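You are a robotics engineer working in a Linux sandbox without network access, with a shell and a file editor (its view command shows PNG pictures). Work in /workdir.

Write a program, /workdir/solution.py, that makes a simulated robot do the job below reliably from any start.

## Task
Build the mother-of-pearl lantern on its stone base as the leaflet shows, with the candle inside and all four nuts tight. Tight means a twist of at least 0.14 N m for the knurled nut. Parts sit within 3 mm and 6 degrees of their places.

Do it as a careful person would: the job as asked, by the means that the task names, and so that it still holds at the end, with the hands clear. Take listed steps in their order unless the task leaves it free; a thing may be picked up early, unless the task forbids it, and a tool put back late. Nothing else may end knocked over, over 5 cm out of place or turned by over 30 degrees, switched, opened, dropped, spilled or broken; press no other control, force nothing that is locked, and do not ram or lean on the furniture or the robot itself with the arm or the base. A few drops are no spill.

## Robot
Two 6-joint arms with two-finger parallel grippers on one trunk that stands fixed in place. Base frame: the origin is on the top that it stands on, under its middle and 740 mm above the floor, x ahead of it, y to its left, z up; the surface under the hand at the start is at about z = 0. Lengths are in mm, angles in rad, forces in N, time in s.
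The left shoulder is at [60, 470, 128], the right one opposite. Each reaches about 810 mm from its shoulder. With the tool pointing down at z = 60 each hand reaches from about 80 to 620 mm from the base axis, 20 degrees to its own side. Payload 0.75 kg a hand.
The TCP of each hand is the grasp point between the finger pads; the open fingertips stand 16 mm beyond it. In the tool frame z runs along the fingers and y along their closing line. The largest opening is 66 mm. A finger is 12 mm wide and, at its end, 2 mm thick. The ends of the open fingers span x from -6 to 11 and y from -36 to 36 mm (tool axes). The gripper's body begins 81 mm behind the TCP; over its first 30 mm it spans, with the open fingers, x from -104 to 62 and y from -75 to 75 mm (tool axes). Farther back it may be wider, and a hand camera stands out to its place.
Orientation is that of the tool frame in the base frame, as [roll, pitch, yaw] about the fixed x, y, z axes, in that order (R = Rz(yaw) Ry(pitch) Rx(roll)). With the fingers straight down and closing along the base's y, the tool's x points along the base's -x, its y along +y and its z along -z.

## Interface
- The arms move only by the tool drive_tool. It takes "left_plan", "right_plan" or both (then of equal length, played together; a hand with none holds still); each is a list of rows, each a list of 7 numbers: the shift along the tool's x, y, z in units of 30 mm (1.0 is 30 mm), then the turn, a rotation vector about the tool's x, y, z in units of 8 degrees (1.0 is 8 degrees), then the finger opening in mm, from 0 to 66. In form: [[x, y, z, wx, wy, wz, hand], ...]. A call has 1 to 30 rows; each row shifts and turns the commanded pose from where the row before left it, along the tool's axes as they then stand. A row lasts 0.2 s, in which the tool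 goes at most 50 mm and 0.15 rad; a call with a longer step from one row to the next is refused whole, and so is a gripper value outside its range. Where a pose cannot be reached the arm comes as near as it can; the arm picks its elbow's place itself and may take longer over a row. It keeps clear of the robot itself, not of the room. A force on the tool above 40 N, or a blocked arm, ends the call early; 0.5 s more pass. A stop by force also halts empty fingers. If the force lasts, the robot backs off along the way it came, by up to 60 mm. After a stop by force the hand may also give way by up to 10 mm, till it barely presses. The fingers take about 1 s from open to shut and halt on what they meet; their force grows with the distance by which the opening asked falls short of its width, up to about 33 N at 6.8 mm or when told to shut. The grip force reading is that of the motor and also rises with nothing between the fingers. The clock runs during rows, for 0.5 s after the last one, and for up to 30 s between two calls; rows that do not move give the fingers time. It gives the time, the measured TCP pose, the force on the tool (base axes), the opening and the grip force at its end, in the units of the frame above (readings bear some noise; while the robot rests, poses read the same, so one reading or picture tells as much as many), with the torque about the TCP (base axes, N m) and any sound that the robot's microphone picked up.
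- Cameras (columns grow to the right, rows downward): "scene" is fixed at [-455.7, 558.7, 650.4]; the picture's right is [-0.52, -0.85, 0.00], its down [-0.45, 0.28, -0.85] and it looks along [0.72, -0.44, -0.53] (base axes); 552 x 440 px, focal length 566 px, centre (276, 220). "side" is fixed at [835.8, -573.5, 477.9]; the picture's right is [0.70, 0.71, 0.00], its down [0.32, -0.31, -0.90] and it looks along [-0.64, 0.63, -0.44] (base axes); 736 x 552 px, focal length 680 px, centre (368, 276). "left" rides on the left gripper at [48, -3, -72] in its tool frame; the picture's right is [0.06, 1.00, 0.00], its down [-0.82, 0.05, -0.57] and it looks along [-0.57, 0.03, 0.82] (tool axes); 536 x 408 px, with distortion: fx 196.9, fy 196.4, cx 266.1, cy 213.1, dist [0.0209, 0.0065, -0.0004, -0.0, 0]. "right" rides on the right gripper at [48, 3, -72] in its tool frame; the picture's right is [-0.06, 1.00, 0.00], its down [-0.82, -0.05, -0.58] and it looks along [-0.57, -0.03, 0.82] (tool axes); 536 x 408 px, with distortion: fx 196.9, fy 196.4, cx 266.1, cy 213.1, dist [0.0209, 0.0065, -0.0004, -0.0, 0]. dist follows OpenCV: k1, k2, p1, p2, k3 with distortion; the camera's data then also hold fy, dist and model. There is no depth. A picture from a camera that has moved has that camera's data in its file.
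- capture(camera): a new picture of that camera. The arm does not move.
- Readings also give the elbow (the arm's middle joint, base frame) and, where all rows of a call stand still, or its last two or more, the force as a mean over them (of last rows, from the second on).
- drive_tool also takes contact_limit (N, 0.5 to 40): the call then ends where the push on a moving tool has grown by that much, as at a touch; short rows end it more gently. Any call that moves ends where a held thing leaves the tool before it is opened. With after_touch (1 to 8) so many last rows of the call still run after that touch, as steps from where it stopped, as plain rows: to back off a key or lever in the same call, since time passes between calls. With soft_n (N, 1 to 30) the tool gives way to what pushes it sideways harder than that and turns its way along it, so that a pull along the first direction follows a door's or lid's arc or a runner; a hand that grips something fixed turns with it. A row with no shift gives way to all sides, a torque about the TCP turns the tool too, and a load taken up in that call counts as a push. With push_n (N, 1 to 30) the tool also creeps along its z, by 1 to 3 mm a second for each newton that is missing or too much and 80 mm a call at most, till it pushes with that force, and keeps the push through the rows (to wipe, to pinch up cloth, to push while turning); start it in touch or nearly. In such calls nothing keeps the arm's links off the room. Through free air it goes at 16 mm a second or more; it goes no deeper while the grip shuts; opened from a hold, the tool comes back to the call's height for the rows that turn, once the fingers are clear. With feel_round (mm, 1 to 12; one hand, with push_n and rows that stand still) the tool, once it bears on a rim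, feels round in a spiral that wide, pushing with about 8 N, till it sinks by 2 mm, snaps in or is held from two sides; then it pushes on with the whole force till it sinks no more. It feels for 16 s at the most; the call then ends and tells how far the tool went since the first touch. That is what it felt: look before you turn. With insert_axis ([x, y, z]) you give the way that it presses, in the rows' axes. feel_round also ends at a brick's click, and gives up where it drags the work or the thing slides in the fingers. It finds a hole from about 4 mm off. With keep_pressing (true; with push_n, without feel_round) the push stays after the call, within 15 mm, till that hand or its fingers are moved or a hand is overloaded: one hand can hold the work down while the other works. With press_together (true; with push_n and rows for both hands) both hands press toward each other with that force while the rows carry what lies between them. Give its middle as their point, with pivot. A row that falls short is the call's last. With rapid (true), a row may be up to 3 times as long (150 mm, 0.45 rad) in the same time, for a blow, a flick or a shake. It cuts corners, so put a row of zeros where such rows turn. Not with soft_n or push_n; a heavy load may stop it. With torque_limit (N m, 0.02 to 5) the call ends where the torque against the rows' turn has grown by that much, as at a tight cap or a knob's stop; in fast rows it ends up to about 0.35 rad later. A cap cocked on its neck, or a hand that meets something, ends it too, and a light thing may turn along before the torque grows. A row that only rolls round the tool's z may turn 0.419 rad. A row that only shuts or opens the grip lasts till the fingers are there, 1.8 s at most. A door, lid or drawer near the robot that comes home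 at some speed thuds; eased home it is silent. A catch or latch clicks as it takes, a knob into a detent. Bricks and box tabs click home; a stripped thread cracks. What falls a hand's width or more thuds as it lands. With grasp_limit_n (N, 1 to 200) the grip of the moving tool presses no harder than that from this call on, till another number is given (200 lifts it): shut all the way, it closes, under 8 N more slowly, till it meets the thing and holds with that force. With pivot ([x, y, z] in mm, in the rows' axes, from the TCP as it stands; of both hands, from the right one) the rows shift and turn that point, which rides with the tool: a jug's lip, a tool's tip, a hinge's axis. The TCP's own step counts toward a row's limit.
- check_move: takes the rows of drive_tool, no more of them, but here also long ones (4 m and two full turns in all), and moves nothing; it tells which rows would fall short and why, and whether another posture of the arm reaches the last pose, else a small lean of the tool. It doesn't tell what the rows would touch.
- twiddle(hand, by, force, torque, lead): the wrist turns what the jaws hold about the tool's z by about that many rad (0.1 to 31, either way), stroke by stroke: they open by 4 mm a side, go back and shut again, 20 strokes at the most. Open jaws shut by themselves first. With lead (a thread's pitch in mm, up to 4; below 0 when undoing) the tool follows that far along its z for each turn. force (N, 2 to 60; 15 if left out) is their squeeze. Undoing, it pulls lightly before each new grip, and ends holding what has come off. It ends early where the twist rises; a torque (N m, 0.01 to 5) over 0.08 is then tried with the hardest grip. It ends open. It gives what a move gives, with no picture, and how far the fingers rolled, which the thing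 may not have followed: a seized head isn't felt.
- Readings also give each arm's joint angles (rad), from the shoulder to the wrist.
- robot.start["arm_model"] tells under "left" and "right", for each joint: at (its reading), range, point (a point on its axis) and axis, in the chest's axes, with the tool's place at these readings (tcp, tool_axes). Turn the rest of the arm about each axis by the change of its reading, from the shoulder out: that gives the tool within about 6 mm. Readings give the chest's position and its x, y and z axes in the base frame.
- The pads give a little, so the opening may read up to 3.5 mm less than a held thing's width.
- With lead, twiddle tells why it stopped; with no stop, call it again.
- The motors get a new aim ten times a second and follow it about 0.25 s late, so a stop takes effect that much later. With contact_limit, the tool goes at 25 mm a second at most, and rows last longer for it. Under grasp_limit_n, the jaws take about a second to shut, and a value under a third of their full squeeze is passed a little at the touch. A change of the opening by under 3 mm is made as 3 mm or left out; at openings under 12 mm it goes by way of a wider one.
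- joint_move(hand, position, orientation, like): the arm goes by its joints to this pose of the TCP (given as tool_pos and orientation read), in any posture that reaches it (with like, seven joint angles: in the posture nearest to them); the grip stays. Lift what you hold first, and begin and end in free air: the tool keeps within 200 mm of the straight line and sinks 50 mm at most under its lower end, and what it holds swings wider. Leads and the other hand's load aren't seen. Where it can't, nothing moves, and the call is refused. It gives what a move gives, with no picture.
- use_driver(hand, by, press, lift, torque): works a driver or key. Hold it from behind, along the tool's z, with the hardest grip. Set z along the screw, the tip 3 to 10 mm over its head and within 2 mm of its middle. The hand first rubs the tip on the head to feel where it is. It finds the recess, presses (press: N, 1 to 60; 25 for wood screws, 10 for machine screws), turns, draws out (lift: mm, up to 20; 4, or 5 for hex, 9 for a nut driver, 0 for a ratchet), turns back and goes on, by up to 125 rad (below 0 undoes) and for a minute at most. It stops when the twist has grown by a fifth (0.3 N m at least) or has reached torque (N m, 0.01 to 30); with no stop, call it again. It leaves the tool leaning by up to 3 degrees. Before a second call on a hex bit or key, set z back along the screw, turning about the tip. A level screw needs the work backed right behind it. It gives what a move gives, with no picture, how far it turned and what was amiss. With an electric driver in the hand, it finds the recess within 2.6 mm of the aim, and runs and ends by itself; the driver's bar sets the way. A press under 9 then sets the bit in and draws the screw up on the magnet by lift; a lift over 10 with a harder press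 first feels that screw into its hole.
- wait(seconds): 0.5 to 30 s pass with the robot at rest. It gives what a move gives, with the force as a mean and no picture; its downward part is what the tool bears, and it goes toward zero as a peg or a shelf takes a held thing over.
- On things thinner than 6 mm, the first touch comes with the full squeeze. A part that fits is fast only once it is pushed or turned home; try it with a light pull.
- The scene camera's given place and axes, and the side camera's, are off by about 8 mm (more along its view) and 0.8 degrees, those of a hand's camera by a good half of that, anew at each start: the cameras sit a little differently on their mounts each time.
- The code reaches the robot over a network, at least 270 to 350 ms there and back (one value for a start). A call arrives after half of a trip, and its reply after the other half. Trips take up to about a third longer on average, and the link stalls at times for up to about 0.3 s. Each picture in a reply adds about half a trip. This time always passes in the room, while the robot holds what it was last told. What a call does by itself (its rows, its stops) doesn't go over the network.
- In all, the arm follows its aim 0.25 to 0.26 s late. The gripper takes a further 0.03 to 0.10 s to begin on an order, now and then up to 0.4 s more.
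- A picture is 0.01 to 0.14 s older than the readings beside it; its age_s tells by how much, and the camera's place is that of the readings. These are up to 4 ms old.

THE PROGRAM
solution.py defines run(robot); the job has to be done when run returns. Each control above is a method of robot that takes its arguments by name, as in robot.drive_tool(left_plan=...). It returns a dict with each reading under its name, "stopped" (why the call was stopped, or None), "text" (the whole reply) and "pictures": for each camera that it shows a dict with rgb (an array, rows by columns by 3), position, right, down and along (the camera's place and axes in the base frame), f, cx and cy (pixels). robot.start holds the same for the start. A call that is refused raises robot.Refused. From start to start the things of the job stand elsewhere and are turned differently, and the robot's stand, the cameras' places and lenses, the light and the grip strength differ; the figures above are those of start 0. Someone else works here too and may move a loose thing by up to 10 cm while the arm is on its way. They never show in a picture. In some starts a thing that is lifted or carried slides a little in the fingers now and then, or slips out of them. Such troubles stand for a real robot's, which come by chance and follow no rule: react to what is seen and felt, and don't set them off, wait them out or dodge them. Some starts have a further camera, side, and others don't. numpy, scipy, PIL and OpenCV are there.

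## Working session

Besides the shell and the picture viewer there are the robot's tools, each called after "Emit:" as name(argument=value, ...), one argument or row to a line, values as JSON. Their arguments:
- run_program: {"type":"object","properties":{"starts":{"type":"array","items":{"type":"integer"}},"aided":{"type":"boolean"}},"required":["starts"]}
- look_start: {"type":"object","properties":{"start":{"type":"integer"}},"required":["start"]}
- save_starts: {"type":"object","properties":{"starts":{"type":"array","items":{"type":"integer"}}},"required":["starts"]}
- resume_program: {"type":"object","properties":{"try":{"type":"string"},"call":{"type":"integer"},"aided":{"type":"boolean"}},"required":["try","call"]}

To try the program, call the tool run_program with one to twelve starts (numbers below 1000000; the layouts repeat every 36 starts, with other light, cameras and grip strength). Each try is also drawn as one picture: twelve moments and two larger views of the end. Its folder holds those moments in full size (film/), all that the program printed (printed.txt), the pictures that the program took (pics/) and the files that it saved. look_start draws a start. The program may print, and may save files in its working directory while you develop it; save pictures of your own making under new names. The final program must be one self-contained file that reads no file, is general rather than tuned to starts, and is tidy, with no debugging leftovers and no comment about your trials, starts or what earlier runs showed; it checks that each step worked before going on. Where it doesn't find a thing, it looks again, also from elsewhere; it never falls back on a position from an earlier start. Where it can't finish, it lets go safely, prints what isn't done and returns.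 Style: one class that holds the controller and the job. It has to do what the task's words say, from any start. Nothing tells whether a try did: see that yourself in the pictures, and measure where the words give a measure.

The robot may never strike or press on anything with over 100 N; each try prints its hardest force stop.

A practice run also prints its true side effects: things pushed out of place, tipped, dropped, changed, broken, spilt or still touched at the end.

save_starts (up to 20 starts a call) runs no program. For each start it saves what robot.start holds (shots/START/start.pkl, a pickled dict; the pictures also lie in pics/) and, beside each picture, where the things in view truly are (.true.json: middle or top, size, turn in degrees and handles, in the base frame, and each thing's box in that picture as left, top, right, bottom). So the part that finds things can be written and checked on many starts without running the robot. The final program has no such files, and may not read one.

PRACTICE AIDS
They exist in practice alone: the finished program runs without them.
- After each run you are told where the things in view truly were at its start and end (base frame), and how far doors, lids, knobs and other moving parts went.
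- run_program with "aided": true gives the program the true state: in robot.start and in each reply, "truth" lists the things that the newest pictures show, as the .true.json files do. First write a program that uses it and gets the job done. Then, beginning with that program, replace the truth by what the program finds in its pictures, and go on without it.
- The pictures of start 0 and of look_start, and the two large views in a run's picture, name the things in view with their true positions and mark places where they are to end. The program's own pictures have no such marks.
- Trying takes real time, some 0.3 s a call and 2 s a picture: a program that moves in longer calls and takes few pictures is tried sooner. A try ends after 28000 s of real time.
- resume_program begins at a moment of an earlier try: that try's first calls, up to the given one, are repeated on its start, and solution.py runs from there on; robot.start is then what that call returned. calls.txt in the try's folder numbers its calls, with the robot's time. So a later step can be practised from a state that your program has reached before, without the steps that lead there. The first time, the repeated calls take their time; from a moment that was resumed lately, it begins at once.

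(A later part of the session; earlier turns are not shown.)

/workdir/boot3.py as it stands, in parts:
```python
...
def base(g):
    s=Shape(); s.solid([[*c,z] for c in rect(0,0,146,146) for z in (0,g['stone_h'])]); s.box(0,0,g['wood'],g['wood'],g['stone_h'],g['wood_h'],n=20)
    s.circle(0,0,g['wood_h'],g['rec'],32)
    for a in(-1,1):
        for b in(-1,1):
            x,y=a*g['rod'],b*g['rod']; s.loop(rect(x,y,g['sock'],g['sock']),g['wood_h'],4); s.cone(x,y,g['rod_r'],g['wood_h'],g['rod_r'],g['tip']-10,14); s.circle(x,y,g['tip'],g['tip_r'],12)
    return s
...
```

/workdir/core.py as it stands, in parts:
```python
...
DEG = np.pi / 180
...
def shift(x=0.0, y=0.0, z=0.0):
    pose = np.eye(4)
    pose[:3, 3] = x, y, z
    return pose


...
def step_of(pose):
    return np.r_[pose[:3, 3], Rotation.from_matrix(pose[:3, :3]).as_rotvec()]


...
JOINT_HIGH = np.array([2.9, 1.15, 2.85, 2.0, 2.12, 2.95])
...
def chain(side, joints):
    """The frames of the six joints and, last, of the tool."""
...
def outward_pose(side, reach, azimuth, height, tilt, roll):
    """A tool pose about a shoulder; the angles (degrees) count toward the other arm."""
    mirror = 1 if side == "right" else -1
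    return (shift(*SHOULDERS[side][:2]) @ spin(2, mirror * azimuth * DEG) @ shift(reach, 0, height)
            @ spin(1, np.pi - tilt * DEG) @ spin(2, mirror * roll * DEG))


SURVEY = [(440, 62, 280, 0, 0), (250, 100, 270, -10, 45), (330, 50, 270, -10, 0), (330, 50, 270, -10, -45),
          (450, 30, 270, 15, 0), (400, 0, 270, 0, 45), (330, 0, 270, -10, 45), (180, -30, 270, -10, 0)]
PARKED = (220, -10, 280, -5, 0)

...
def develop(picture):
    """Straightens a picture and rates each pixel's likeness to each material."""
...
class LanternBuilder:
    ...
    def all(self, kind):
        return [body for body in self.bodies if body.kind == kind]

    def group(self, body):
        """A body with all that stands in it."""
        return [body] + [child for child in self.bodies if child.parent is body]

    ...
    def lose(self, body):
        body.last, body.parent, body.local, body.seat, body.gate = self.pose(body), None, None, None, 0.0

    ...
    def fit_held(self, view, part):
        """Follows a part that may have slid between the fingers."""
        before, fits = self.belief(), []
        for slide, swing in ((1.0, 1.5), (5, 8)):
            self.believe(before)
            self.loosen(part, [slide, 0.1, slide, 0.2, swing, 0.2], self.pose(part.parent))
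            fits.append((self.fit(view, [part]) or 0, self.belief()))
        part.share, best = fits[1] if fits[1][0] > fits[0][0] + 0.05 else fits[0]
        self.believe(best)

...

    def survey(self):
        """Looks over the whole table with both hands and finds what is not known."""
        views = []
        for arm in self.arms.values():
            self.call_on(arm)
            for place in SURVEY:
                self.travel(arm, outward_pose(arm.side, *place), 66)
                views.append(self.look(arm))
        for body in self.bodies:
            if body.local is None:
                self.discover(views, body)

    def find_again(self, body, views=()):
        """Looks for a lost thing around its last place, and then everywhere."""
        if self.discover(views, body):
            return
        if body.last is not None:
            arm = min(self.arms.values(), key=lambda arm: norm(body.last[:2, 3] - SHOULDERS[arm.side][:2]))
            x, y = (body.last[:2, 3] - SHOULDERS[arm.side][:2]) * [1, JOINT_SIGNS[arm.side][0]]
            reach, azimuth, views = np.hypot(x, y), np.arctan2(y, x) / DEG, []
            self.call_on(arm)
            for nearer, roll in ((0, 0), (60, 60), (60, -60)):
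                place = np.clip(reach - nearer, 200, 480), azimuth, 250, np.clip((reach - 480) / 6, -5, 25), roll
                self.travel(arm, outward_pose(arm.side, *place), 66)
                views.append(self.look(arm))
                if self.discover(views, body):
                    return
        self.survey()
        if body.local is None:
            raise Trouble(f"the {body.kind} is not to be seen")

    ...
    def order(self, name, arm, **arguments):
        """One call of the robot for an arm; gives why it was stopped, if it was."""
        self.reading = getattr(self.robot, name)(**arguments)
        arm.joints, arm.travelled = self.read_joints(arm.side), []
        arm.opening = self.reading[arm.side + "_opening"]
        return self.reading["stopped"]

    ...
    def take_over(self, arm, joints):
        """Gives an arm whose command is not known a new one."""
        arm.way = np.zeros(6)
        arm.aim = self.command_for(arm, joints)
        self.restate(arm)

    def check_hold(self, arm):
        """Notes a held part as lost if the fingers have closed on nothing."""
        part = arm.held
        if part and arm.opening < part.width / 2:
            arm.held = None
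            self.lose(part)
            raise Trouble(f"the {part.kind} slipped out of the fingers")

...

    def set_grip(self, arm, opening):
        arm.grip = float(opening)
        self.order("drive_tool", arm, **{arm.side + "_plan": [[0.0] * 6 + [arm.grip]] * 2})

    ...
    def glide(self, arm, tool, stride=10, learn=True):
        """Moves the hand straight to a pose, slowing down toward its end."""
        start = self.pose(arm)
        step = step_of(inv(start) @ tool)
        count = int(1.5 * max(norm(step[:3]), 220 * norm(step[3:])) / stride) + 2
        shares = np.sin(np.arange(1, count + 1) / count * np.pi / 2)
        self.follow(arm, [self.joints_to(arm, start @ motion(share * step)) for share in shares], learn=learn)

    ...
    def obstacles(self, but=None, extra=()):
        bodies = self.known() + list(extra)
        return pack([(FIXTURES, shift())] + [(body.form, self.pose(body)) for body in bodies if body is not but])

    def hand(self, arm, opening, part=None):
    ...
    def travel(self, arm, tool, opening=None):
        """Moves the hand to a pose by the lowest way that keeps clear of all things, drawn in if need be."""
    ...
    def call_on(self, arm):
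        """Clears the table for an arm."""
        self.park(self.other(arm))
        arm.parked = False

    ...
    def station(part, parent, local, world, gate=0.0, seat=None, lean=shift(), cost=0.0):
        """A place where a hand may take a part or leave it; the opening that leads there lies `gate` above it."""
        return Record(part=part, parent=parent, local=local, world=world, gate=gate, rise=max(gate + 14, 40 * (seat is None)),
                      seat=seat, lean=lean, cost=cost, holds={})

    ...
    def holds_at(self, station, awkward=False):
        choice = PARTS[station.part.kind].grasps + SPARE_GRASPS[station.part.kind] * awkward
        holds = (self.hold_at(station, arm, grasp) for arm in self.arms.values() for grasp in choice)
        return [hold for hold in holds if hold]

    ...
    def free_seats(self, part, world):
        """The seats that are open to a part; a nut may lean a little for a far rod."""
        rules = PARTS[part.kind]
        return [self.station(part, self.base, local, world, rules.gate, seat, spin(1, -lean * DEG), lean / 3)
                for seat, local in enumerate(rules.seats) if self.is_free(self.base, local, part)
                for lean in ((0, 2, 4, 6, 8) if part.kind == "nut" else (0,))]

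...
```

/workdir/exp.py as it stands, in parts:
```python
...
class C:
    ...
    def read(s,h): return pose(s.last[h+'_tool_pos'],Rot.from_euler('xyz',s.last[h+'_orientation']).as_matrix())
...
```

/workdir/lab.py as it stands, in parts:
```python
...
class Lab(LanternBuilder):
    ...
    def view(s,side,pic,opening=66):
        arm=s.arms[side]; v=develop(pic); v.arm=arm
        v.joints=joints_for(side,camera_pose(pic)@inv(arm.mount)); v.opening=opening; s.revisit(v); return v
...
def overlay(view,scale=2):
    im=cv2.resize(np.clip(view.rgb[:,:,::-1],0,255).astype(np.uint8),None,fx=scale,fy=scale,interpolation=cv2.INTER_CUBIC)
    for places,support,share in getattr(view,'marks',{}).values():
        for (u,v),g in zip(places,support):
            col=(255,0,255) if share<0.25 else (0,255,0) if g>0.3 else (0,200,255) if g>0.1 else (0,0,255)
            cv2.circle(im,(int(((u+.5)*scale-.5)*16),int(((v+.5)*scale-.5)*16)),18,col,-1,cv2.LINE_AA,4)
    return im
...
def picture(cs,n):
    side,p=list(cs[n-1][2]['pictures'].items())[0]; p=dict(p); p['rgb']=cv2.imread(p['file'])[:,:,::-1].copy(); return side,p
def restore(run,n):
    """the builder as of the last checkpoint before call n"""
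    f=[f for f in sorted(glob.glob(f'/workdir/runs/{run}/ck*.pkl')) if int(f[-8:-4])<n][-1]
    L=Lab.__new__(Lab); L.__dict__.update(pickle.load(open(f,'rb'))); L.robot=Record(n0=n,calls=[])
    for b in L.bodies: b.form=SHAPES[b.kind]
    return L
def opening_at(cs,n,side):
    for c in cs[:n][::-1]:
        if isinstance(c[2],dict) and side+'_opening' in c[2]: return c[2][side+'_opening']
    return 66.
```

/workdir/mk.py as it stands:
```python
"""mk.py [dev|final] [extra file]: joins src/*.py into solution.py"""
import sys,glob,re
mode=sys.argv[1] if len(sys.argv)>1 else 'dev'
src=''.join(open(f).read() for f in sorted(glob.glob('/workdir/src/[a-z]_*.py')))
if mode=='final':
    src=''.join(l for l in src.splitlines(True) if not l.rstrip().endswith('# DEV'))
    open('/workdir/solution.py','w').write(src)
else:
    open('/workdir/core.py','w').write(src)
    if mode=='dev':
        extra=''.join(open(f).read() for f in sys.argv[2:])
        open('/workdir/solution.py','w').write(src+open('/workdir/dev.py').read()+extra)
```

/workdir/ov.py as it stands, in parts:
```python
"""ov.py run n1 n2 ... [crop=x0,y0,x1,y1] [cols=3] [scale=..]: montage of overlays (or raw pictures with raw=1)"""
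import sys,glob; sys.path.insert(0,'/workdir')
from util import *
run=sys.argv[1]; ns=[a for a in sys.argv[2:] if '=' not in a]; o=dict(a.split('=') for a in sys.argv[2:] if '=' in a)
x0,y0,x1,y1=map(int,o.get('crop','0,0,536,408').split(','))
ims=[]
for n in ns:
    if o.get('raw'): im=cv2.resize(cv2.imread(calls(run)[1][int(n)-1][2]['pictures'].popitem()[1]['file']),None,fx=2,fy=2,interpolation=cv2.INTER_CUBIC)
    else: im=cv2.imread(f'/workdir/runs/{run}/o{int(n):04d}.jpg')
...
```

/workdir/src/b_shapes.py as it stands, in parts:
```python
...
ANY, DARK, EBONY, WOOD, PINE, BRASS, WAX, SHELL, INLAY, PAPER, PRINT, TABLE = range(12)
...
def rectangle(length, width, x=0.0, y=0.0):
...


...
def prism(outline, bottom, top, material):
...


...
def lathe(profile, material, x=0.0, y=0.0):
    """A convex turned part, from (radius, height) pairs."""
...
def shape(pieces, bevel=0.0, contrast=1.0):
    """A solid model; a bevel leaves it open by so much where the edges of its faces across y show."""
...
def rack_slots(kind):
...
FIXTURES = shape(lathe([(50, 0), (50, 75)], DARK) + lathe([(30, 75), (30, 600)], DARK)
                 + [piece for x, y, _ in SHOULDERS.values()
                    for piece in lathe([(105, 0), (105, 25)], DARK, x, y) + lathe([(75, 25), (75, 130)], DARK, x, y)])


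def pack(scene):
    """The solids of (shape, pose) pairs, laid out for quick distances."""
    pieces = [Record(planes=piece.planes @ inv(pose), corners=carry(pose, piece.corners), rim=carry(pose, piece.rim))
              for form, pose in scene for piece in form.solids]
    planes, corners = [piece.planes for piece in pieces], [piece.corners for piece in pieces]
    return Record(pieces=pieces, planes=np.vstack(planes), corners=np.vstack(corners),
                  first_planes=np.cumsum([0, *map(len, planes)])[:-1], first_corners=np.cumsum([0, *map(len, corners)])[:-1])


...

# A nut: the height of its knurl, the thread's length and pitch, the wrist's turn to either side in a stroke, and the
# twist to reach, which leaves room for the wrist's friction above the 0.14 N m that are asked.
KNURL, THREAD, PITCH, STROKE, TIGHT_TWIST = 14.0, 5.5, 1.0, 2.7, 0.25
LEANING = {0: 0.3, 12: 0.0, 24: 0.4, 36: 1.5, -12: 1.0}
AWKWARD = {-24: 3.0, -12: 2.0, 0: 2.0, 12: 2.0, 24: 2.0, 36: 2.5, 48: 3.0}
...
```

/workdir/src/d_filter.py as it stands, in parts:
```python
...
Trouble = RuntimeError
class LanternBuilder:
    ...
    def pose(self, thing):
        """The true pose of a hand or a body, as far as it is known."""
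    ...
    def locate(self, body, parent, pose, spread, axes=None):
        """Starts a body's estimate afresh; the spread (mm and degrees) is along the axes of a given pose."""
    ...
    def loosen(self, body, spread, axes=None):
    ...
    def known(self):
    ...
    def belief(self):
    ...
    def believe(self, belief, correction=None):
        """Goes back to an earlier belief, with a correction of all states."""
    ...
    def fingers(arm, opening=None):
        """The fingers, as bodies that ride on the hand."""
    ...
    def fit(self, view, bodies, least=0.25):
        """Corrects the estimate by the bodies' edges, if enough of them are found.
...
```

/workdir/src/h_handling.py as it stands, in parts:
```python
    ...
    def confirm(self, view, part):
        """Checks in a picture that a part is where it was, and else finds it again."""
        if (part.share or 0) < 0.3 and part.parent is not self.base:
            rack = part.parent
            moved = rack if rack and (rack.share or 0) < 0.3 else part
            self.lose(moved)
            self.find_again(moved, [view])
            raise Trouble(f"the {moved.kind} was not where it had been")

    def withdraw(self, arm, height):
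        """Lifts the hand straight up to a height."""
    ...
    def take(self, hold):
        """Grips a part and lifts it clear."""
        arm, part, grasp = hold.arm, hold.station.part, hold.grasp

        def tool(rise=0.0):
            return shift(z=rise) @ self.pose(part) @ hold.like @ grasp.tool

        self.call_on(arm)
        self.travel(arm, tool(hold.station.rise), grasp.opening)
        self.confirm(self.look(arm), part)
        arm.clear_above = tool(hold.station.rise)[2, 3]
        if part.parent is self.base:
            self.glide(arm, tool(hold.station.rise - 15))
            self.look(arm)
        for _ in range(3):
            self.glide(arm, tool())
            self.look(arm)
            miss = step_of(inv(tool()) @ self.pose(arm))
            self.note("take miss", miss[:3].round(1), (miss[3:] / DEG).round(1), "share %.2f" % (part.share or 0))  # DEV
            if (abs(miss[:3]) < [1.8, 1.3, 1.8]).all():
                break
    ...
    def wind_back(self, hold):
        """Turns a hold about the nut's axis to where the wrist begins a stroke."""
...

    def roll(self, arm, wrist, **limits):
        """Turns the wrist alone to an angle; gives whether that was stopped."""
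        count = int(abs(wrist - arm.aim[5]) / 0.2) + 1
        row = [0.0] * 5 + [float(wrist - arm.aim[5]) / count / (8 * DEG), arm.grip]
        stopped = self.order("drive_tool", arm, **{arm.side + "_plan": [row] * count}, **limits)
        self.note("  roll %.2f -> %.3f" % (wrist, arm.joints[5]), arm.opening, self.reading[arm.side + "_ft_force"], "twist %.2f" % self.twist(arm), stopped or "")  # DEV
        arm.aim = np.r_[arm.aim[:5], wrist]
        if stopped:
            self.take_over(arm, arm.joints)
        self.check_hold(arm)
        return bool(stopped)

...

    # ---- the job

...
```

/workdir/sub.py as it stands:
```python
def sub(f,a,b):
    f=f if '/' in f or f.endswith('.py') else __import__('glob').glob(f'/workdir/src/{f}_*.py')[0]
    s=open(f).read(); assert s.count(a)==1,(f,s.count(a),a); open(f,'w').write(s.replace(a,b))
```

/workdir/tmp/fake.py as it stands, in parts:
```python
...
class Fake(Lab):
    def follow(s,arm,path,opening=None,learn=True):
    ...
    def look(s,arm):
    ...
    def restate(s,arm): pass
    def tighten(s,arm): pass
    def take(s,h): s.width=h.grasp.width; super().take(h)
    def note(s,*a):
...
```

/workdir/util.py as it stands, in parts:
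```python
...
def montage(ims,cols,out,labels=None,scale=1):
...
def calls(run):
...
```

View /workdir/runs/017_start7/film.png

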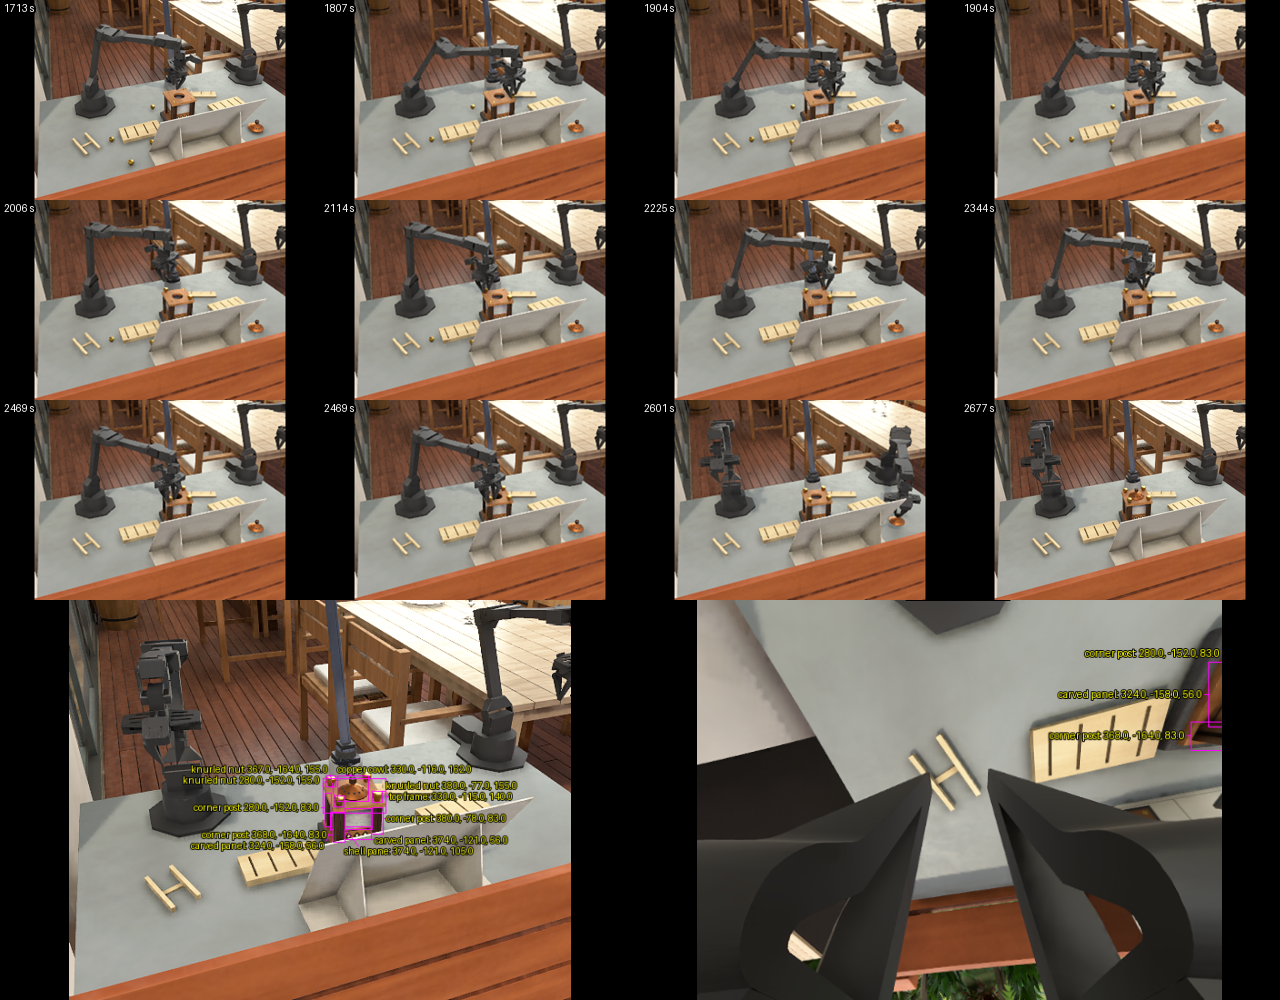

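```bash
cd /workdir; grep -v "^ *[0-9]* discover" runs/015_start15/printed.txt | tail -22 | cut -c1-150; grep discover runs/015_start15/printed.txt | tail -12 | cut -c1-150; python ov.py 017_start7 1242 1244 1246 1249 1345 1348 crop=170,130,370,330 cols=3 scale=1
```

```text
 207 TROUBLE the post has slid in the fingers
 208 LEAVE post 4 right tilt 41 [377. -42.  31.] seat 1 q [ 0.76  0.35  1.62  0.74  0.79 -1.29] cost 0.4 drop 0
 213   to 127.5: (-0.7 -1.2 128.3 | -0.3 0.1 0.0) share 0.58 (0.0 0.0 -0.0 | -0.0 -0.0 -0.0)
 215   to 127.5: (-0.2 -0.6 128.3 | -0.0 -0.1 0.0) share 0.59 (-0.0 0.0 0.0 | -0.0 -0.0 -0.0)
 217   to 117.5: (0.5 0.1 120.4 | -0.1 -0.1 -0.1) share 0.59 (-0.0 0.0 -0.0 | -0.0 -0.0 -0.0)
 219   to 105.5: (1.3 -0.4 105.3 | -0.1 -0.0 -0.1) share 0.59 (-0.0 -0.0 -0.0 | -0.0 -0.0 0.0)
 222   to -2.0: (0.1 -0.6 0.3 | 0.1 0.1 -0.1) share 0.48 (-0.1 -0.0 -0.2 | -0.0 -0.3 -0.0)
 226 left (-0.2 -0.2 -0.2 | 0.1 -0.0 0.1) share 0.57
 226 TAKE panel 4 left tilt -6 [389. 280.   5.] seat None q [-0.48  0.29  1.82 -0.12  1.14 -0.54] cost 0.0 drop 0
 290 TROUBLE the panel is not to be seen
  ~~~~~~~~~^^^^^^^^^^^
  File "solution.py", line 1308, in take
    self.confirm(self.look(arm), part)
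    ~~~~~~~~~~~~^^^^^^^^^^^^^^^^^^^^^^
  File "solution.py", line 1292, in confirm
    self.find_again(moved, [view])
    ~~~~~~~~~~~~~~~^^^^^^^^^^^^^^^
  File "solution.py", line 967, in find_again
    raise Trouble(f"the {body.kind} is not to be seen")
RuntimeError: the panel is not to be seen

calls 290 cpu 30                                                                                                                                      
 237 discover panel 4 [502. 660.   0.] worth 0.53 [0.22]
 237 discover panel 4 [487. 687.   0.] worth 0.48 []
 237 discover panel 4 [643. 655.   0.] worth 0.46 [0.17]
 240 discover panel 4 [502. 660.   0.] worth 0.53 [0.22]
 240 discover panel 4 [502. 660.   0.] worth 0.53 [0.22]
 240 discover panel 4 [487. 687.   0.] worth 0.48 []
 240 discover panel 4 [646. 658.   0.] worth 0.46 [0.19]
 290 discover panel 4 [573. 658.   0.] worth 0.52 [0.22, 0.22, 0.2, 0.14]
 290 discover panel 4 [550. 658.   0.] worth 0.52 [0.23, 0.23, 0.2, 0.19]
 290 discover panel 4 [550. 658.   0.] worth 0.52 [0.22, 0.23, 0.2, 0.19]
 290 discover panel 4 [597. 658.   0.] worth 0.51 [0.22, 0.22, 0.2, 0.14]
 290 discover panel 4 [413. 660.   0.] worth 0.49 [0.22, 0.16, 0.13, 0.11, 0.27]
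```

View /workdir/tmp/a.jpg

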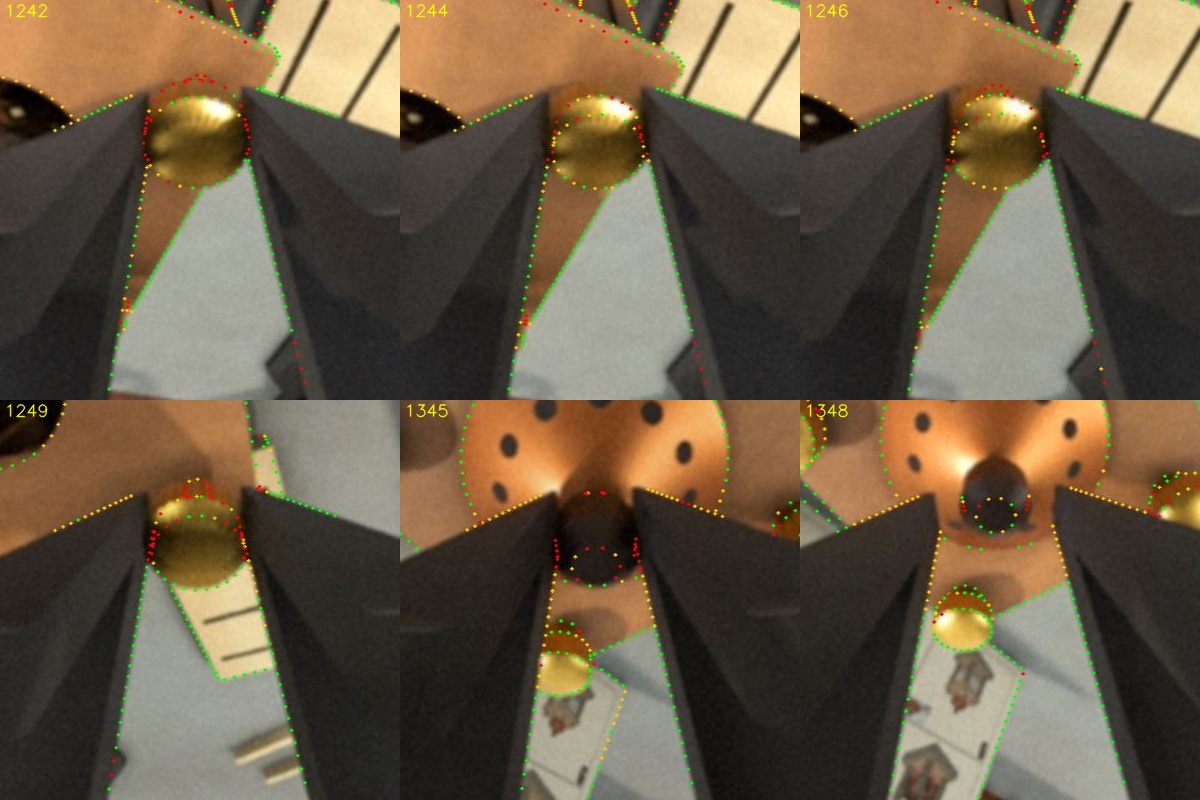

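```bash
cd /workdir; ls runs/015_start15 | grep -E "^o02[23]"; python ov.py 015_start15 229 231 cols=2 2>&1 | tail -1 || true; grep -n "22[6-9]\|23[0-4]" runs/015_start15/calls.txt | head -12
```

```text
o0222.jpg
o0226.jpg
o0231.jpg
o0234.jpg
o0237.jpg
TypeError: 'NoneType' object is not subscriptable
122:122 226.3 s joint_move
123:123 230.3 s drive_tool
124:124 230.7 s capture
125:125 233.1 s drive_tool
126:126 233.4 s capture
226:226 424.1 s capture
227:227 426.4 s joint_move
228:228 432.3 s drive_tool
229:229 433.3 s joint_move
230:230 437.4 s drive_tool
231:231 437.7 s capture
232:232 439.0 s joint_move
```

```bash
cd /workdir; python ov.py 015_start15 231 234 cols=2 crop=100,20,436,380 && echo ok
```

```text
ok
```

View /workdir/tmp/a.jpg

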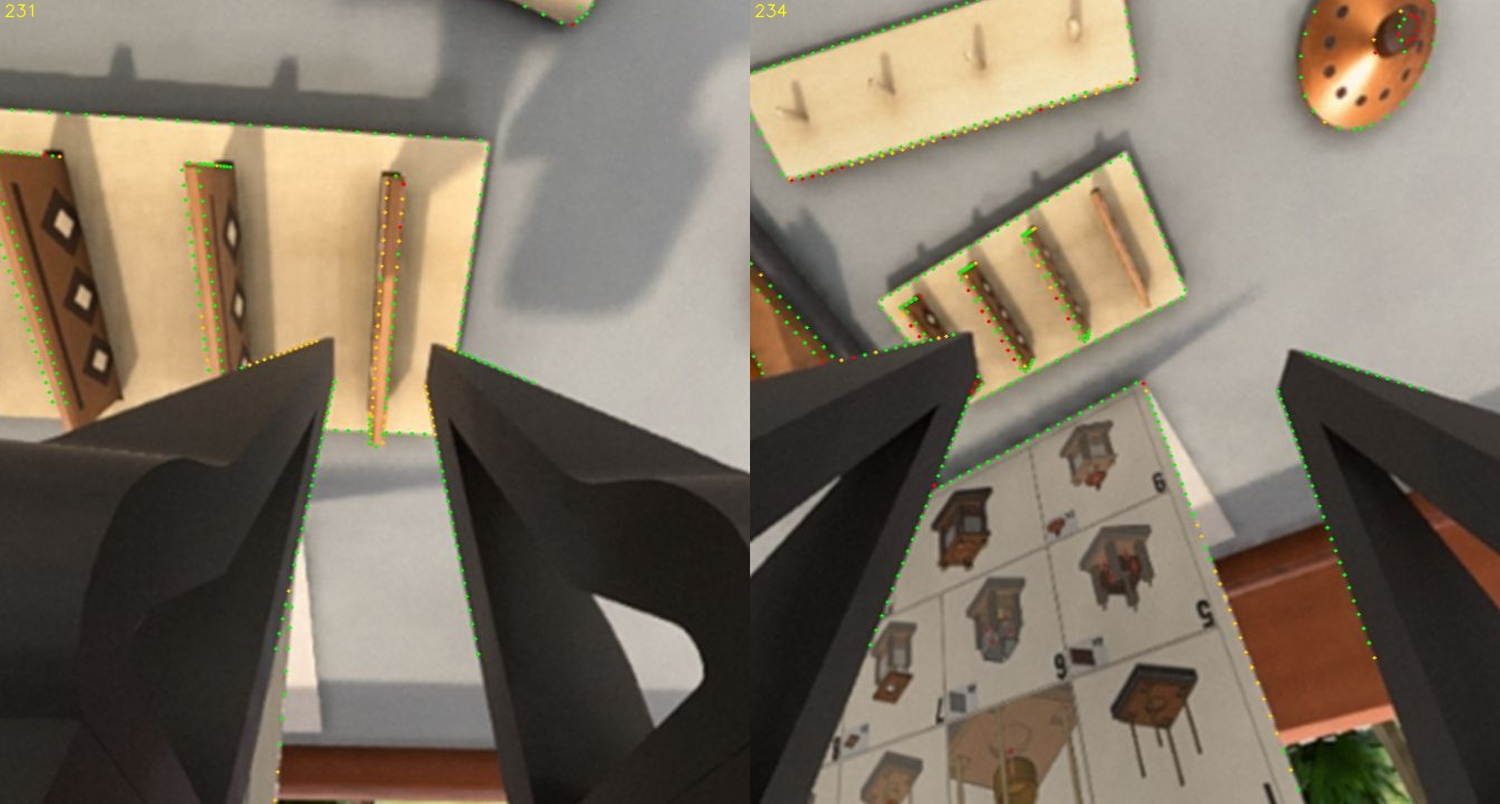

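```bash
cd /workdir; python mk.py core; cat > tmp/col.py <<'E'
import sys; sys.path.insert(0,'/workdir')
from lab import *
run,n=sys.argv[1],int(sys.argv[2]); pts=[tuple(map(int,a.split(','))) for a in sys.argv[3:]]
st,cs=calls(run); side,p=picture(cs,n); v=develop(p)
red,green,blue=cv2.split(np.log(np.maximum(cv2.GaussianBlur(v.rgb,(0,0),0.7),0)+8))
tones=np.stack([red-blue,red-green,green]); grey=(abs(tones[0]-0.05)<0.15)&(abs(tones[1])<0.1)&(green>4.7)
table=np.median(tones[:,grey],1); print('table',table,grey.sum())
names='ANY DARK EBONY WOOD PINE BRASS WAX SHELL INLAY PAPER PRINT TABLE'.split()
for x,y in pts:
    t=tones[:,y,x]-table; print((x,y),v.rgb[y,x].round(),'w %.2f r %.2f l %.2f'%(t[0],t[1]/max(t[0],.1),t[2]),{names[k]:round(float(v.likeness[k,y,x]),1) for k in range(12) if v.likeness[k,y,x]>0.05})
E
python tmp/col.py 015_start15 231 272,170 270,170 274,170 276,120 260,150 290,150 192,140 200,140 116,150 125,110 135,150 300,200 
```

```text
table [0.08 0.03 5.14] 71872
(272, 170) [240. 166. 110.] w 0.67 r 0.49 l 0.01 {'WOOD': 1.0, 'INLAY': 0.6}
(270, 170) [217. 148.  94.] w 0.71 r 0.48 l -0.10 {'WOOD': 1.0, 'INLAY': 1.0}
(274, 170) [203. 139.  87.] w 0.70 r 0.47 l -0.15 {'WOOD': 1.0, 'INLAY': 1.0}
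(276, 120) [160. 105.  67.] w 0.73 r 0.50 l -0.40 {'EBONY': 0.4, 'WOOD': 1.0, 'INLAY': 1.0}
(260, 150) [182. 150. 105.] w 0.45 r 0.37 l -0.08 {'PINE': 1.0, 'BRASS': 0.3, 'SHELL': 0.3, 'INLAY': 0.2}
(290, 150) [238. 203. 153.] w 0.35 r 0.37 l 0.21 {'PINE': 1.0, 'SHELL': 0.9}
(192, 140) [212. 147.  95.] w 0.70 r 0.48 l -0.14 {'WOOD': 1.0, 'INLAY': 1.0}
(200, 140) [129.  92.  63.] w 0.60 r 0.50 l -0.58 {'EBONY': 1.0, 'WOOD': 1.0, 'INLAY': 1.0, 'PRINT': 0.1}
(116, 150) [138.  86.  50.] w 0.84 r 0.49 l -0.59 {'EBONY': 0.9, 'WOOD': 1.0, 'INLAY': 1.0, 'PRINT': 0.1}
(125, 110) [52. 35. 27.] w 0.48 r 0.62 l -1.38 {'EBONY': 1.0, 'WOOD': 0.2, 'INLAY': 0.8, 'PRINT': 1.0}
(135, 150) [165. 140. 108.] w 0.34 r 0.41 l -0.21 {'PINE': 1.0, 'SHELL': 1.0, 'INLAY': 0.3}
(300, 200) [69. 58. 50.] w 0.21 r 0.60 l -0.96 {'DARK': 0.3, 'EBONY': 1.0, 'PRINT': 1.0, 'TABLE': 0.4}
```

```bash
cd /workdir; cat > tmp/c15.py <<'E'
import sys; sys.path.insert(0,'/workdir')
from lab import *
run,n='015_start15',231
st,cs=calls(run); L=restore(run,n)
def show():
    for b,sl in zip(L.all('panel'),rack_slots('panel rack')): print(b.name,L.show(inv(sl)@b.local),np.sqrt(np.diag(L.covariance)[b.states])*[1,1,1,57,57,57],b.share)
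show()
side,p=picture(cs,n); v=L.view(side,p,opening_at(cs,n,side)); L.fit(v,L.fingers(v.arm))
r=L.all('panel rack')[0]; bel=L.belief()
print(L.fit(v,L.group(r))); show(); a=overlay(v,4)[240:900,400:1400]
L.believe(bel)
for b in L.all('panel'): L.loosen(b,[0.5,0.5,0.1,2,0.3,0.5],L.pose(b)@shift(z=6))
print(L.fit(v,L.group(r))); show(); b=overlay(v,4)[240:900,400:1400]
montage([a,b],1,'tmp/a.jpg')
E
python tmp/c15.py
```

```text
panel 1 (-0.1 -0.4 0.1 | -0.5 -0.1 -0.4) [0.16 0.15 0.08 0.23 0.16 0.09] 0.5089662729217536
panel 2 (-0.2 -0.1 0.0 | 0.1 0.0 -0.4) [0.16 0.2  0.07 0.3  0.17 0.13] 0.490099467887649
panel 3 (-0.1 -0.1 -0.1 | 0.2 0.2 -0.3) [0.16 0.22 0.07 0.33 0.16 0.15] 0.5685607764837239
panel 4 (0.0 -0.0 -0.0 | 0.2 0.0 -0.2) [0.11 0.2  0.07 0.3  0.14 0.13] 0.7628062462787968
0.6658718240027864
panel 1 (-0.1 -0.3 0.1 | -0.4 0.0 -0.3) [0.13 0.14 0.07 0.22 0.13 0.08] 0.6394728817911802
panel 2 (-0.2 -0.0 0.0 | 0.1 0.1 -0.3) [0.13 0.19 0.06 0.28 0.15 0.11] 0.7336657768292905
panel 3 (-0.2 -0.1 -0.1 | 0.2 0.2 -0.2) [0.14 0.22 0.06 0.32 0.16 0.13] 0.707303080323661
panel 4 (0.0 -0.1 -0.0 | 0.1 0.0 -0.2) [0.1  0.19 0.07 0.29 0.14 0.11] 0.2970133343950781
0.7068949857457133
panel 1 (-0.1 -0.5 0.1 | -1.8 0.0 -0.1) [0.2  0.5  0.12 0.89 0.28 0.35] 0.7615764083350611
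panel 2 (-0.1 0.2 0.0 | -0.7 0.1 -0.1) [0.22 0.56 0.12 0.89 0.3  0.29] 0.7015196415844445
panel 3 (-0.1 -0.2 -0.1 | -1.4 0.2 0.0) [0.26 0.58 0.12 0.89 0.32 0.3 ] 0.576938628563239
panel 4 (-0.3 0.1 -0.0 | 1.0 -0.1 0.0) [0.33 0.52 0.12 0.78 0.32 0.2 ] 0.49458935408731336
```

View /workdir/tmp/a.jpg

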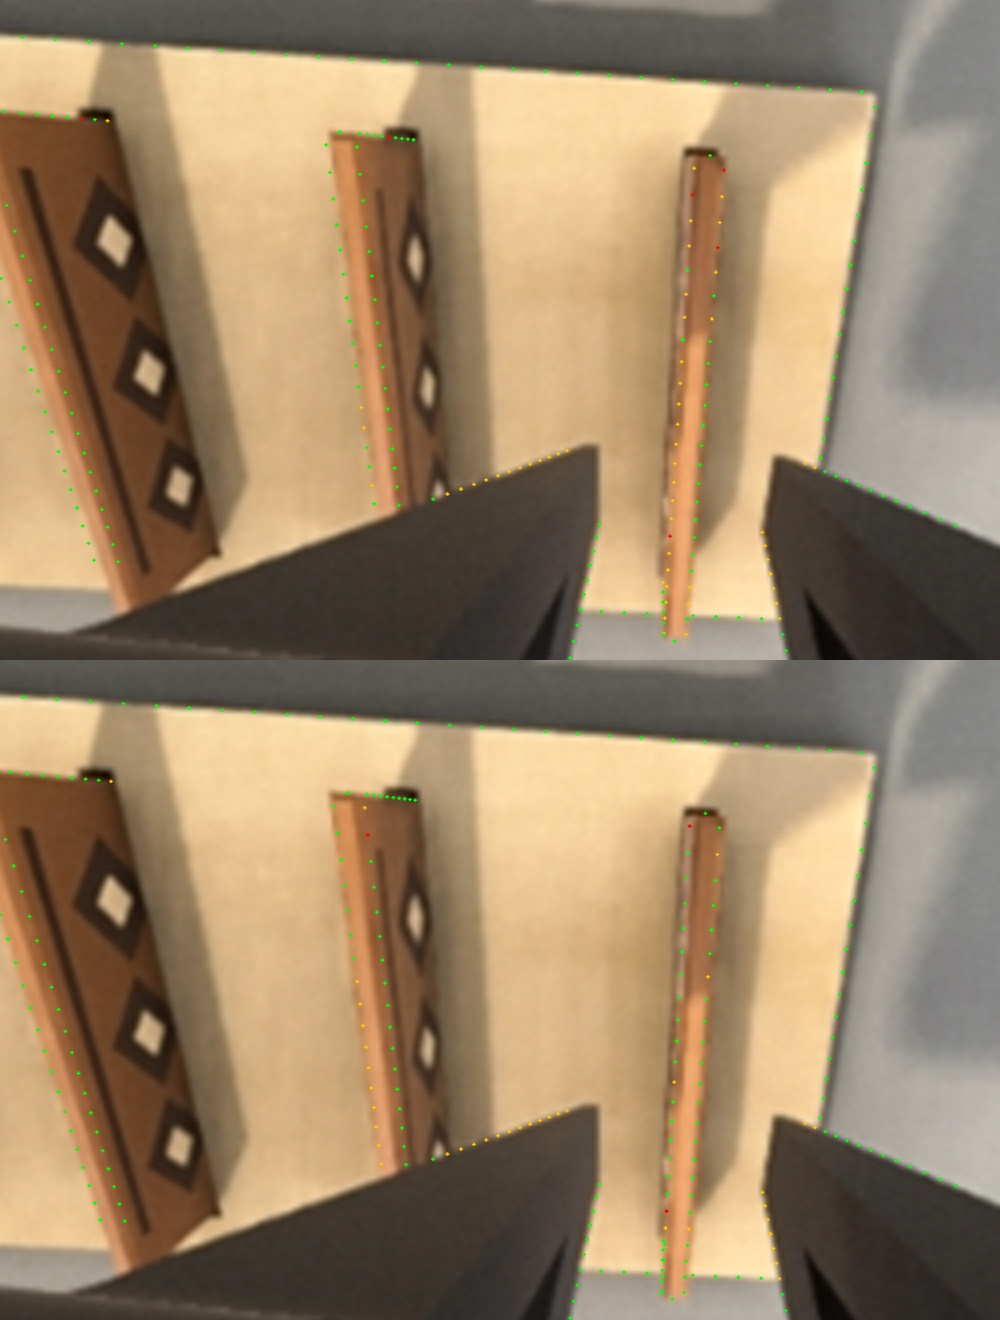

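```bash
cd /workdir; grep -h "not where\|slid in\|slipped\|did not get" runs/0*/printed.txt | sed 's/^ *[0-9]* //' | sort | uniq -c; python - <<'E'
from sub import sub
# wall, survey
sub('a','(180, -30, 270, -10, 0)]','(200, -5, 270, -10, 0)]')
sub('a','PARKED = (220, -10, 280, -5, 0)','PARKED = (220, 0, 280, -5, 0)')
sub('b','''def pack(scene):''','''WALL = shape(prism(rectangle(900, 40, -30, -720), 0, 600, ANY))  # the house, to the right of the base


def pack(scene):''')
sub('b','''for piece in lathe([(105, 0), (105, 25)], DARK, x, y) + lathe([(75, 25), (75, 130)], DARK, x, y)])


WALL''','''for piece in lathe([(105, 0), (105, 25)], DARK, x, y) + lathe([(75, 25), (75, 130)], DARK, x, y)])
WALL''')
sub('f','''        bodies = self.known() + list(extra)
        return pack([(FIXTURES, shift())] + [(body.form, self.pose(body)) for body in bodies if body is not but])
''','''        room = [(FIXTURES, shift()), (WALL, shift(y=100 if self.base.local is None else self.base.local[1, 3]))]
        return pack(room + [(body.form, self.pose(body)) for body in self.known() + list(extra) if body is not but])
''')
sub('e','if fits[1][0] > fits[0][0] + 0.05 else','if fits[1][0] > 1.25 * fits[0][0] else')
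sub('f','''    def set_grip(self, arm, opening):''','''    def relax(self, arm):
        """Takes the lead for friction off the command, so that the arm rests without strain."""
        arm.way = np.zeros(6)
        self.follow(arm, [arm.joints], learn=False)

    def set_grip(self, arm, opening):''')
sub('h','''        if (part.share or 0) < 0.3 and part.parent is not self.base:
            rack = part.parent
            moved = rack if rack and (rack.share or 0) < 0.3 else part
            self.lose(moved)
            self.find_again(moved, [view])
            raise Trouble(f"the {moved.kind} was not where it had been")
''','''        thing = part.parent or part
        if (thing.share or 0) < 0.3:
            self.lose(thing)
            self.find_again(thing, [view])
            raise Trouble(f"the {thing.kind} was not where it had been")
''')
sub('h','Checks in a picture that a part is where it was, and else finds it again.','Checks in a picture that a part, or what it stands in, is where it was, and else finds it again.')
s=open('src/h_handling.py').read()
a=s.index('    def roll(self'); b=s.index('    # ---- the job')
s=s[:a]+'''    def roll(self, arm, wrist, stride=0.2, **limits):
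        """Turns the wrist alone to an angle; gives whether that was stopped."""
        count = int(abs(wrist - arm.aim[5]) / stride) + 1
        rows = [[0.0] * 5 + [float(wrist - arm.aim[5]) / count / (8 * DEG), arm.grip]] * count
        arm.aim = np.r_[arm.aim[:5], wrist]
        stopped = any(self.order("drive_tool", arm, **{arm.side + "_plan": rows[first:first + 30]}, **limits)
                      for first in range(0, count, 30))
        self.note("  roll %.2f -> %.3f" % (wrist, arm.joints[5]), arm.opening, self.reading[arm.side + "_ft_force"], "twist %.2f" % self.twist(arm), "STOP" * stopped)  # DEV
        if stopped:
            self.take_over(arm, arm.joints)
        self.check_hold(arm)
        return stopped

    def twist(self, arm):
        """The torque that opposes screwing in."""
        return -chain(arm.side, arm.joints)[6][:3, 2] @ self.reading[arm.side + "_torque"]

    def catch_thread(self, arm, seat):
        """Gives the nut on its rod a first stroke and tries it with a light pull; turns back if it is not fast."""
        if not self.roll(arm, STROKE, torque_limit=0.15):
            grip = arm.held.local
            self.glide(arm, shift(z=7) @ self.pose(arm), 3, learn=False)
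            self.look(arm)
            self.relax(arm)
            self.note("  pulled", self.show(inv(seat) @ self.pose(arm) @ grip))  # DEV
            offset = (self.pose(arm) @ grip - seat)[:3, 3]
            if offset[2] < THREAD + 3 and norm(offset[:2]) < 4.5:
                return True
        self.roll(arm, -STROKE)
        return False

    def firm_up(self, arm):
        """Turns the wrist on in small steps, till the twist is ample or the pads slip; gives whether the nut is tight."""
        twists = []
        while len(twists) < 14 and arm.aim[5] < JOINT_HIGH[5]:
            self.roll(arm, arm.aim[5] + 0.025)
            twists.append(self.twist(arm))
            if len(twists) > 2 and np.mean(twists[-3:]) > AMPLE_TWIST:
                return True
        return len(twists) > 4 and np.mean(twists[-5:]) > LEAST_TWIST

    def screw_down(self, nut):
        """Turns a nut down its rod, stroke by stroke, until it is tight."""
        stations = [station for station in self.free_seats(nut, self.obstacles(nut)) if station.seat == nut.seat]
        hold = min((hold for station in stations for hold in self.holds_at(station)), key=lambda hold: hold.cost, default=None)
        if not hold:
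            raise Trouble("no hand gets at a nut on its rod")
        self.wind_back(hold)
        arm, seat = hold.arm, hold.station.local

        def height():
            return nut.local[2, 3] - seat[2, 3]

        def tool(rise=0.0):
            knurl = self.pose(self.base) @ shift(*nut.local[:3, 3]) @ shift(z=KNURL + rise)
            return knurl @ hold.like @ shift(z=-KNURL) @ hold.grasp.tool

        self.call_on(arm)
        self.travel(arm, tool(25), hold.grasp.opening)
        arm.clear_above = tool(25)[2, 3]
        self.look(arm)
        for _ in range(12):
            for _ in range(4):
                miss = step_of(inv(tool()) @ self.pose(arm))
                self.note("  nut at %.1f" % height(), "share %.2f" % (nut.share or 0), miss[:3].round(1), "base", self.show(self.base.local))  # DEV
                if norm(miss[:2]) < 1.8 and abs(miss[2] + 0.5) < 3.2:
                    break
                self.glide(arm, tool(), 5)
                self.look(arm)
            self.relax(arm)
            self.set_grip(arm, 0)
            if abs(arm.opening - nut.width) > 2.5:
                self.set_grip(arm, hold.grasp.opening)
                raise Trouble("the fingers did not get the nut on its rod")
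            tight = self.roll(arm, STROKE, 0.2 if height() > 1.6 else 0.07, torque_limit=0.12) and self.firm_up(arm)
            sunk = max(height() - PITCH * (arm.joints[5] + STROKE) / (2 * np.pi), 0)
            self.set_grip(arm, hold.grasp.opening)
            self.locate(nut, self.base, self.pose(self.base) @ seat @ shift(z=sunk), [0.3, 0.3, 0.5, 0.5, 0.5, 0])
            self.roll(arm, -STROKE)
            self.look(arm)
            if tight and height() < 2:
                nut.slack = False
                self.note("  tight at %.1f" % height(), "base", self.show(self.base.local))  # DEV
                return self.withdraw(arm, arm.clear_above)
        raise Trouble("a nut does not come tight")

'''+s[b:]
open('src/h_handling.py','w').write(s)
sub('b','''# A nut: the height of its knurl, the thread's length and pitch, the wrist's turn to either side in a stroke, and the
# twist to reach, which leaves room for the wrist's friction above the 0.14 N m that are asked.
KNURL, THREAD, PITCH, STROKE, TIGHT_TWIST = 14.0, 5.5, 1.0, 2.7, 0.25
''','''# A nut: the height of its knurl, the thread's length and pitch, and the wrist's turn to either side in a stroke.
KNURL, THREAD, PITCH, STROKE = 14.0, 5.5, 1.0, 2.7
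LEAST_TWIST, AMPLE_TWIST = 0.20, 0.26  # N m as read: the wrist's friction comes on top of the 0.14 N m that are asked
''')
sub('e','''            self.call_on(arm)
            for place in SURVEY:
                self.travel(arm, outward_pose(arm.side, *place), 66)
                views.append(self.look(arm))
''','''            for place in SURVEY:
                views += self.look_from(arm, place)
''')
sub('e','''    def survey(self):''','''    def look_from(self, arm, place):
        """The view from a pose about the shoulder, as a list that is empty if the hand does not get there."""
        try:
            self.call_on(arm)
            self.travel(arm, outward_pose(arm.side, *place), 66)
        except Trouble as trouble:
            print(f"A view is left out: {trouble}.")
            return []
        return [self.look(arm)]

    def survey(self):''')
sub('e','''            self.call_on(arm)
            for nearer, roll in ((0, 0), (60, 60), (60, -60)):
                place = np.clip(reach - nearer, 200, 480), azimuth, 250, np.clip((reach - 480) / 6, -5, 25), roll
                self.travel(arm, outward_pose(arm.side, *place), 66)
                views.append(self.look(arm))
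''','''            for nearer, roll in ((0, 0), (60, 60), (60, -60)):
                tilt = np.clip((reach - 480) / 6, -5, 25)
                views += self.look_from(arm, (np.clip(reach - nearer, 200, 480), max(azimuth, -5), 250, tilt, roll))
''')
E
python mk.py core; sed -i 's/    def tighten(s,arm): pass/    def catch_thread(s,arm,seat): arm.joints=np.r_[arm.joints[:5],2.7]; return True\n    def roll(s,arm,w,*a,**k): arm.joints=np.r_[arm.joints[:5],w]; return w>0\n    def firm_up(s,arm):\n        for n in s.all("nut"):\n            if n.slack: n.local=PARTS["nut"].seats[n.seat]\n        return True/' tmp/fake.py; timeout 550 python tmp/fake.py 1 10 12 2 7 2>&1 | tail -20
```

```text
      1 RuntimeError: the cup is not where it was
      1 RuntimeError: the nut was not where it had been
      1 RuntimeError: the pane has slid in the fingers
      2 TROUBLE the candle was not where it had been
      2 TROUBLE the cup was not where it had been
      1 TROUBLE the nut slipped out of the fingers
      6 TROUBLE the nut was not where it had been
      8 TROUBLE the pane has slid in the fingers
      5 TROUBLE the panel has slid in the fingers
      2 TROUBLE the panel was not where it had been
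      1 TROUBLE the post has slid in the fingers
      1 raise RuntimeError(f"the {part.kind} has slid in the fingers")
      1 raise RuntimeError(f"the {part.kind} is not where it was")
      1 raise Trouble(f"the {moved.kind} was not where it had been")
009_start1 [330. -99.] ok moves 50 rows 3289 40s
   nut 1L0* nut 2R0* cup 1L0* cup 1R0 candlR0 postR12 postR24 postR36 postL36 panelL24d14 panelR24d14 panelL36d18 panelL24* panelR-6d6 paneR12 paneR12 paneR12 paneR24 frameR0 nut 4R0 nut 2R0 nut 3R0 nut 1R-0 cowlL-0* cowlR0
009_start10 [326.   0.] ok moves 44 rows 2922 30s
   cup 1L0 candlL0 postL12 postL12 postL24 postL12* postR12 panelL-6d6 panelL0d10 panelL12d10 panelL24d14 paneR12 paneR12 paneR12 paneR36 frameR0 nut 1R0 nut 4R0 nut 3L0 nut 2R0* nut 2L0 cowlL12
009_start12 [326. 101.] ok moves 46 rows 3109 40s
   cup 1L0 candlL0 postL12 postL12 postL12 postL12 panelL-6d4 panelL-6d4 panelL-6d6 panelL-6d6 paneR24 paneL12 paneR36 paneR12* paneL36 frameR24 nut 3L0 nut 1L0 nut 2R0* nut 2L0 nut 4R0* nut 4L0 cowlL0
009_start2 [282. -51.] ok moves 44 rows 2994 30s
   cup 1L0 candlL0 postR12 postR24 postL24 postL12* postR12 panelL-6d6 panelL-6d4 panelL24d14 panelL0* panelR-6d6 paneR12 paneR12 paneR12 paneR12 frameR0 nut 2R0 nut 3R-0 nut 1L-0 nut 4R0 cowlL12
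009_start7 [ 331. -101.] ok moves 48 rows 3221 36s
   cup 1L0* cup 1R0 candlL-7* candlR0 postR12 postR12 postR12 postR36 panelL24d14 panelL36d18 panelL36d18 panelL24* panelR-6d6 paneR12 paneR12 paneR12 paneR12 frameR-0 nut 2R0 nut 3R0 nut 4R0 nut 1R0 cowlL0* cowlR0
```

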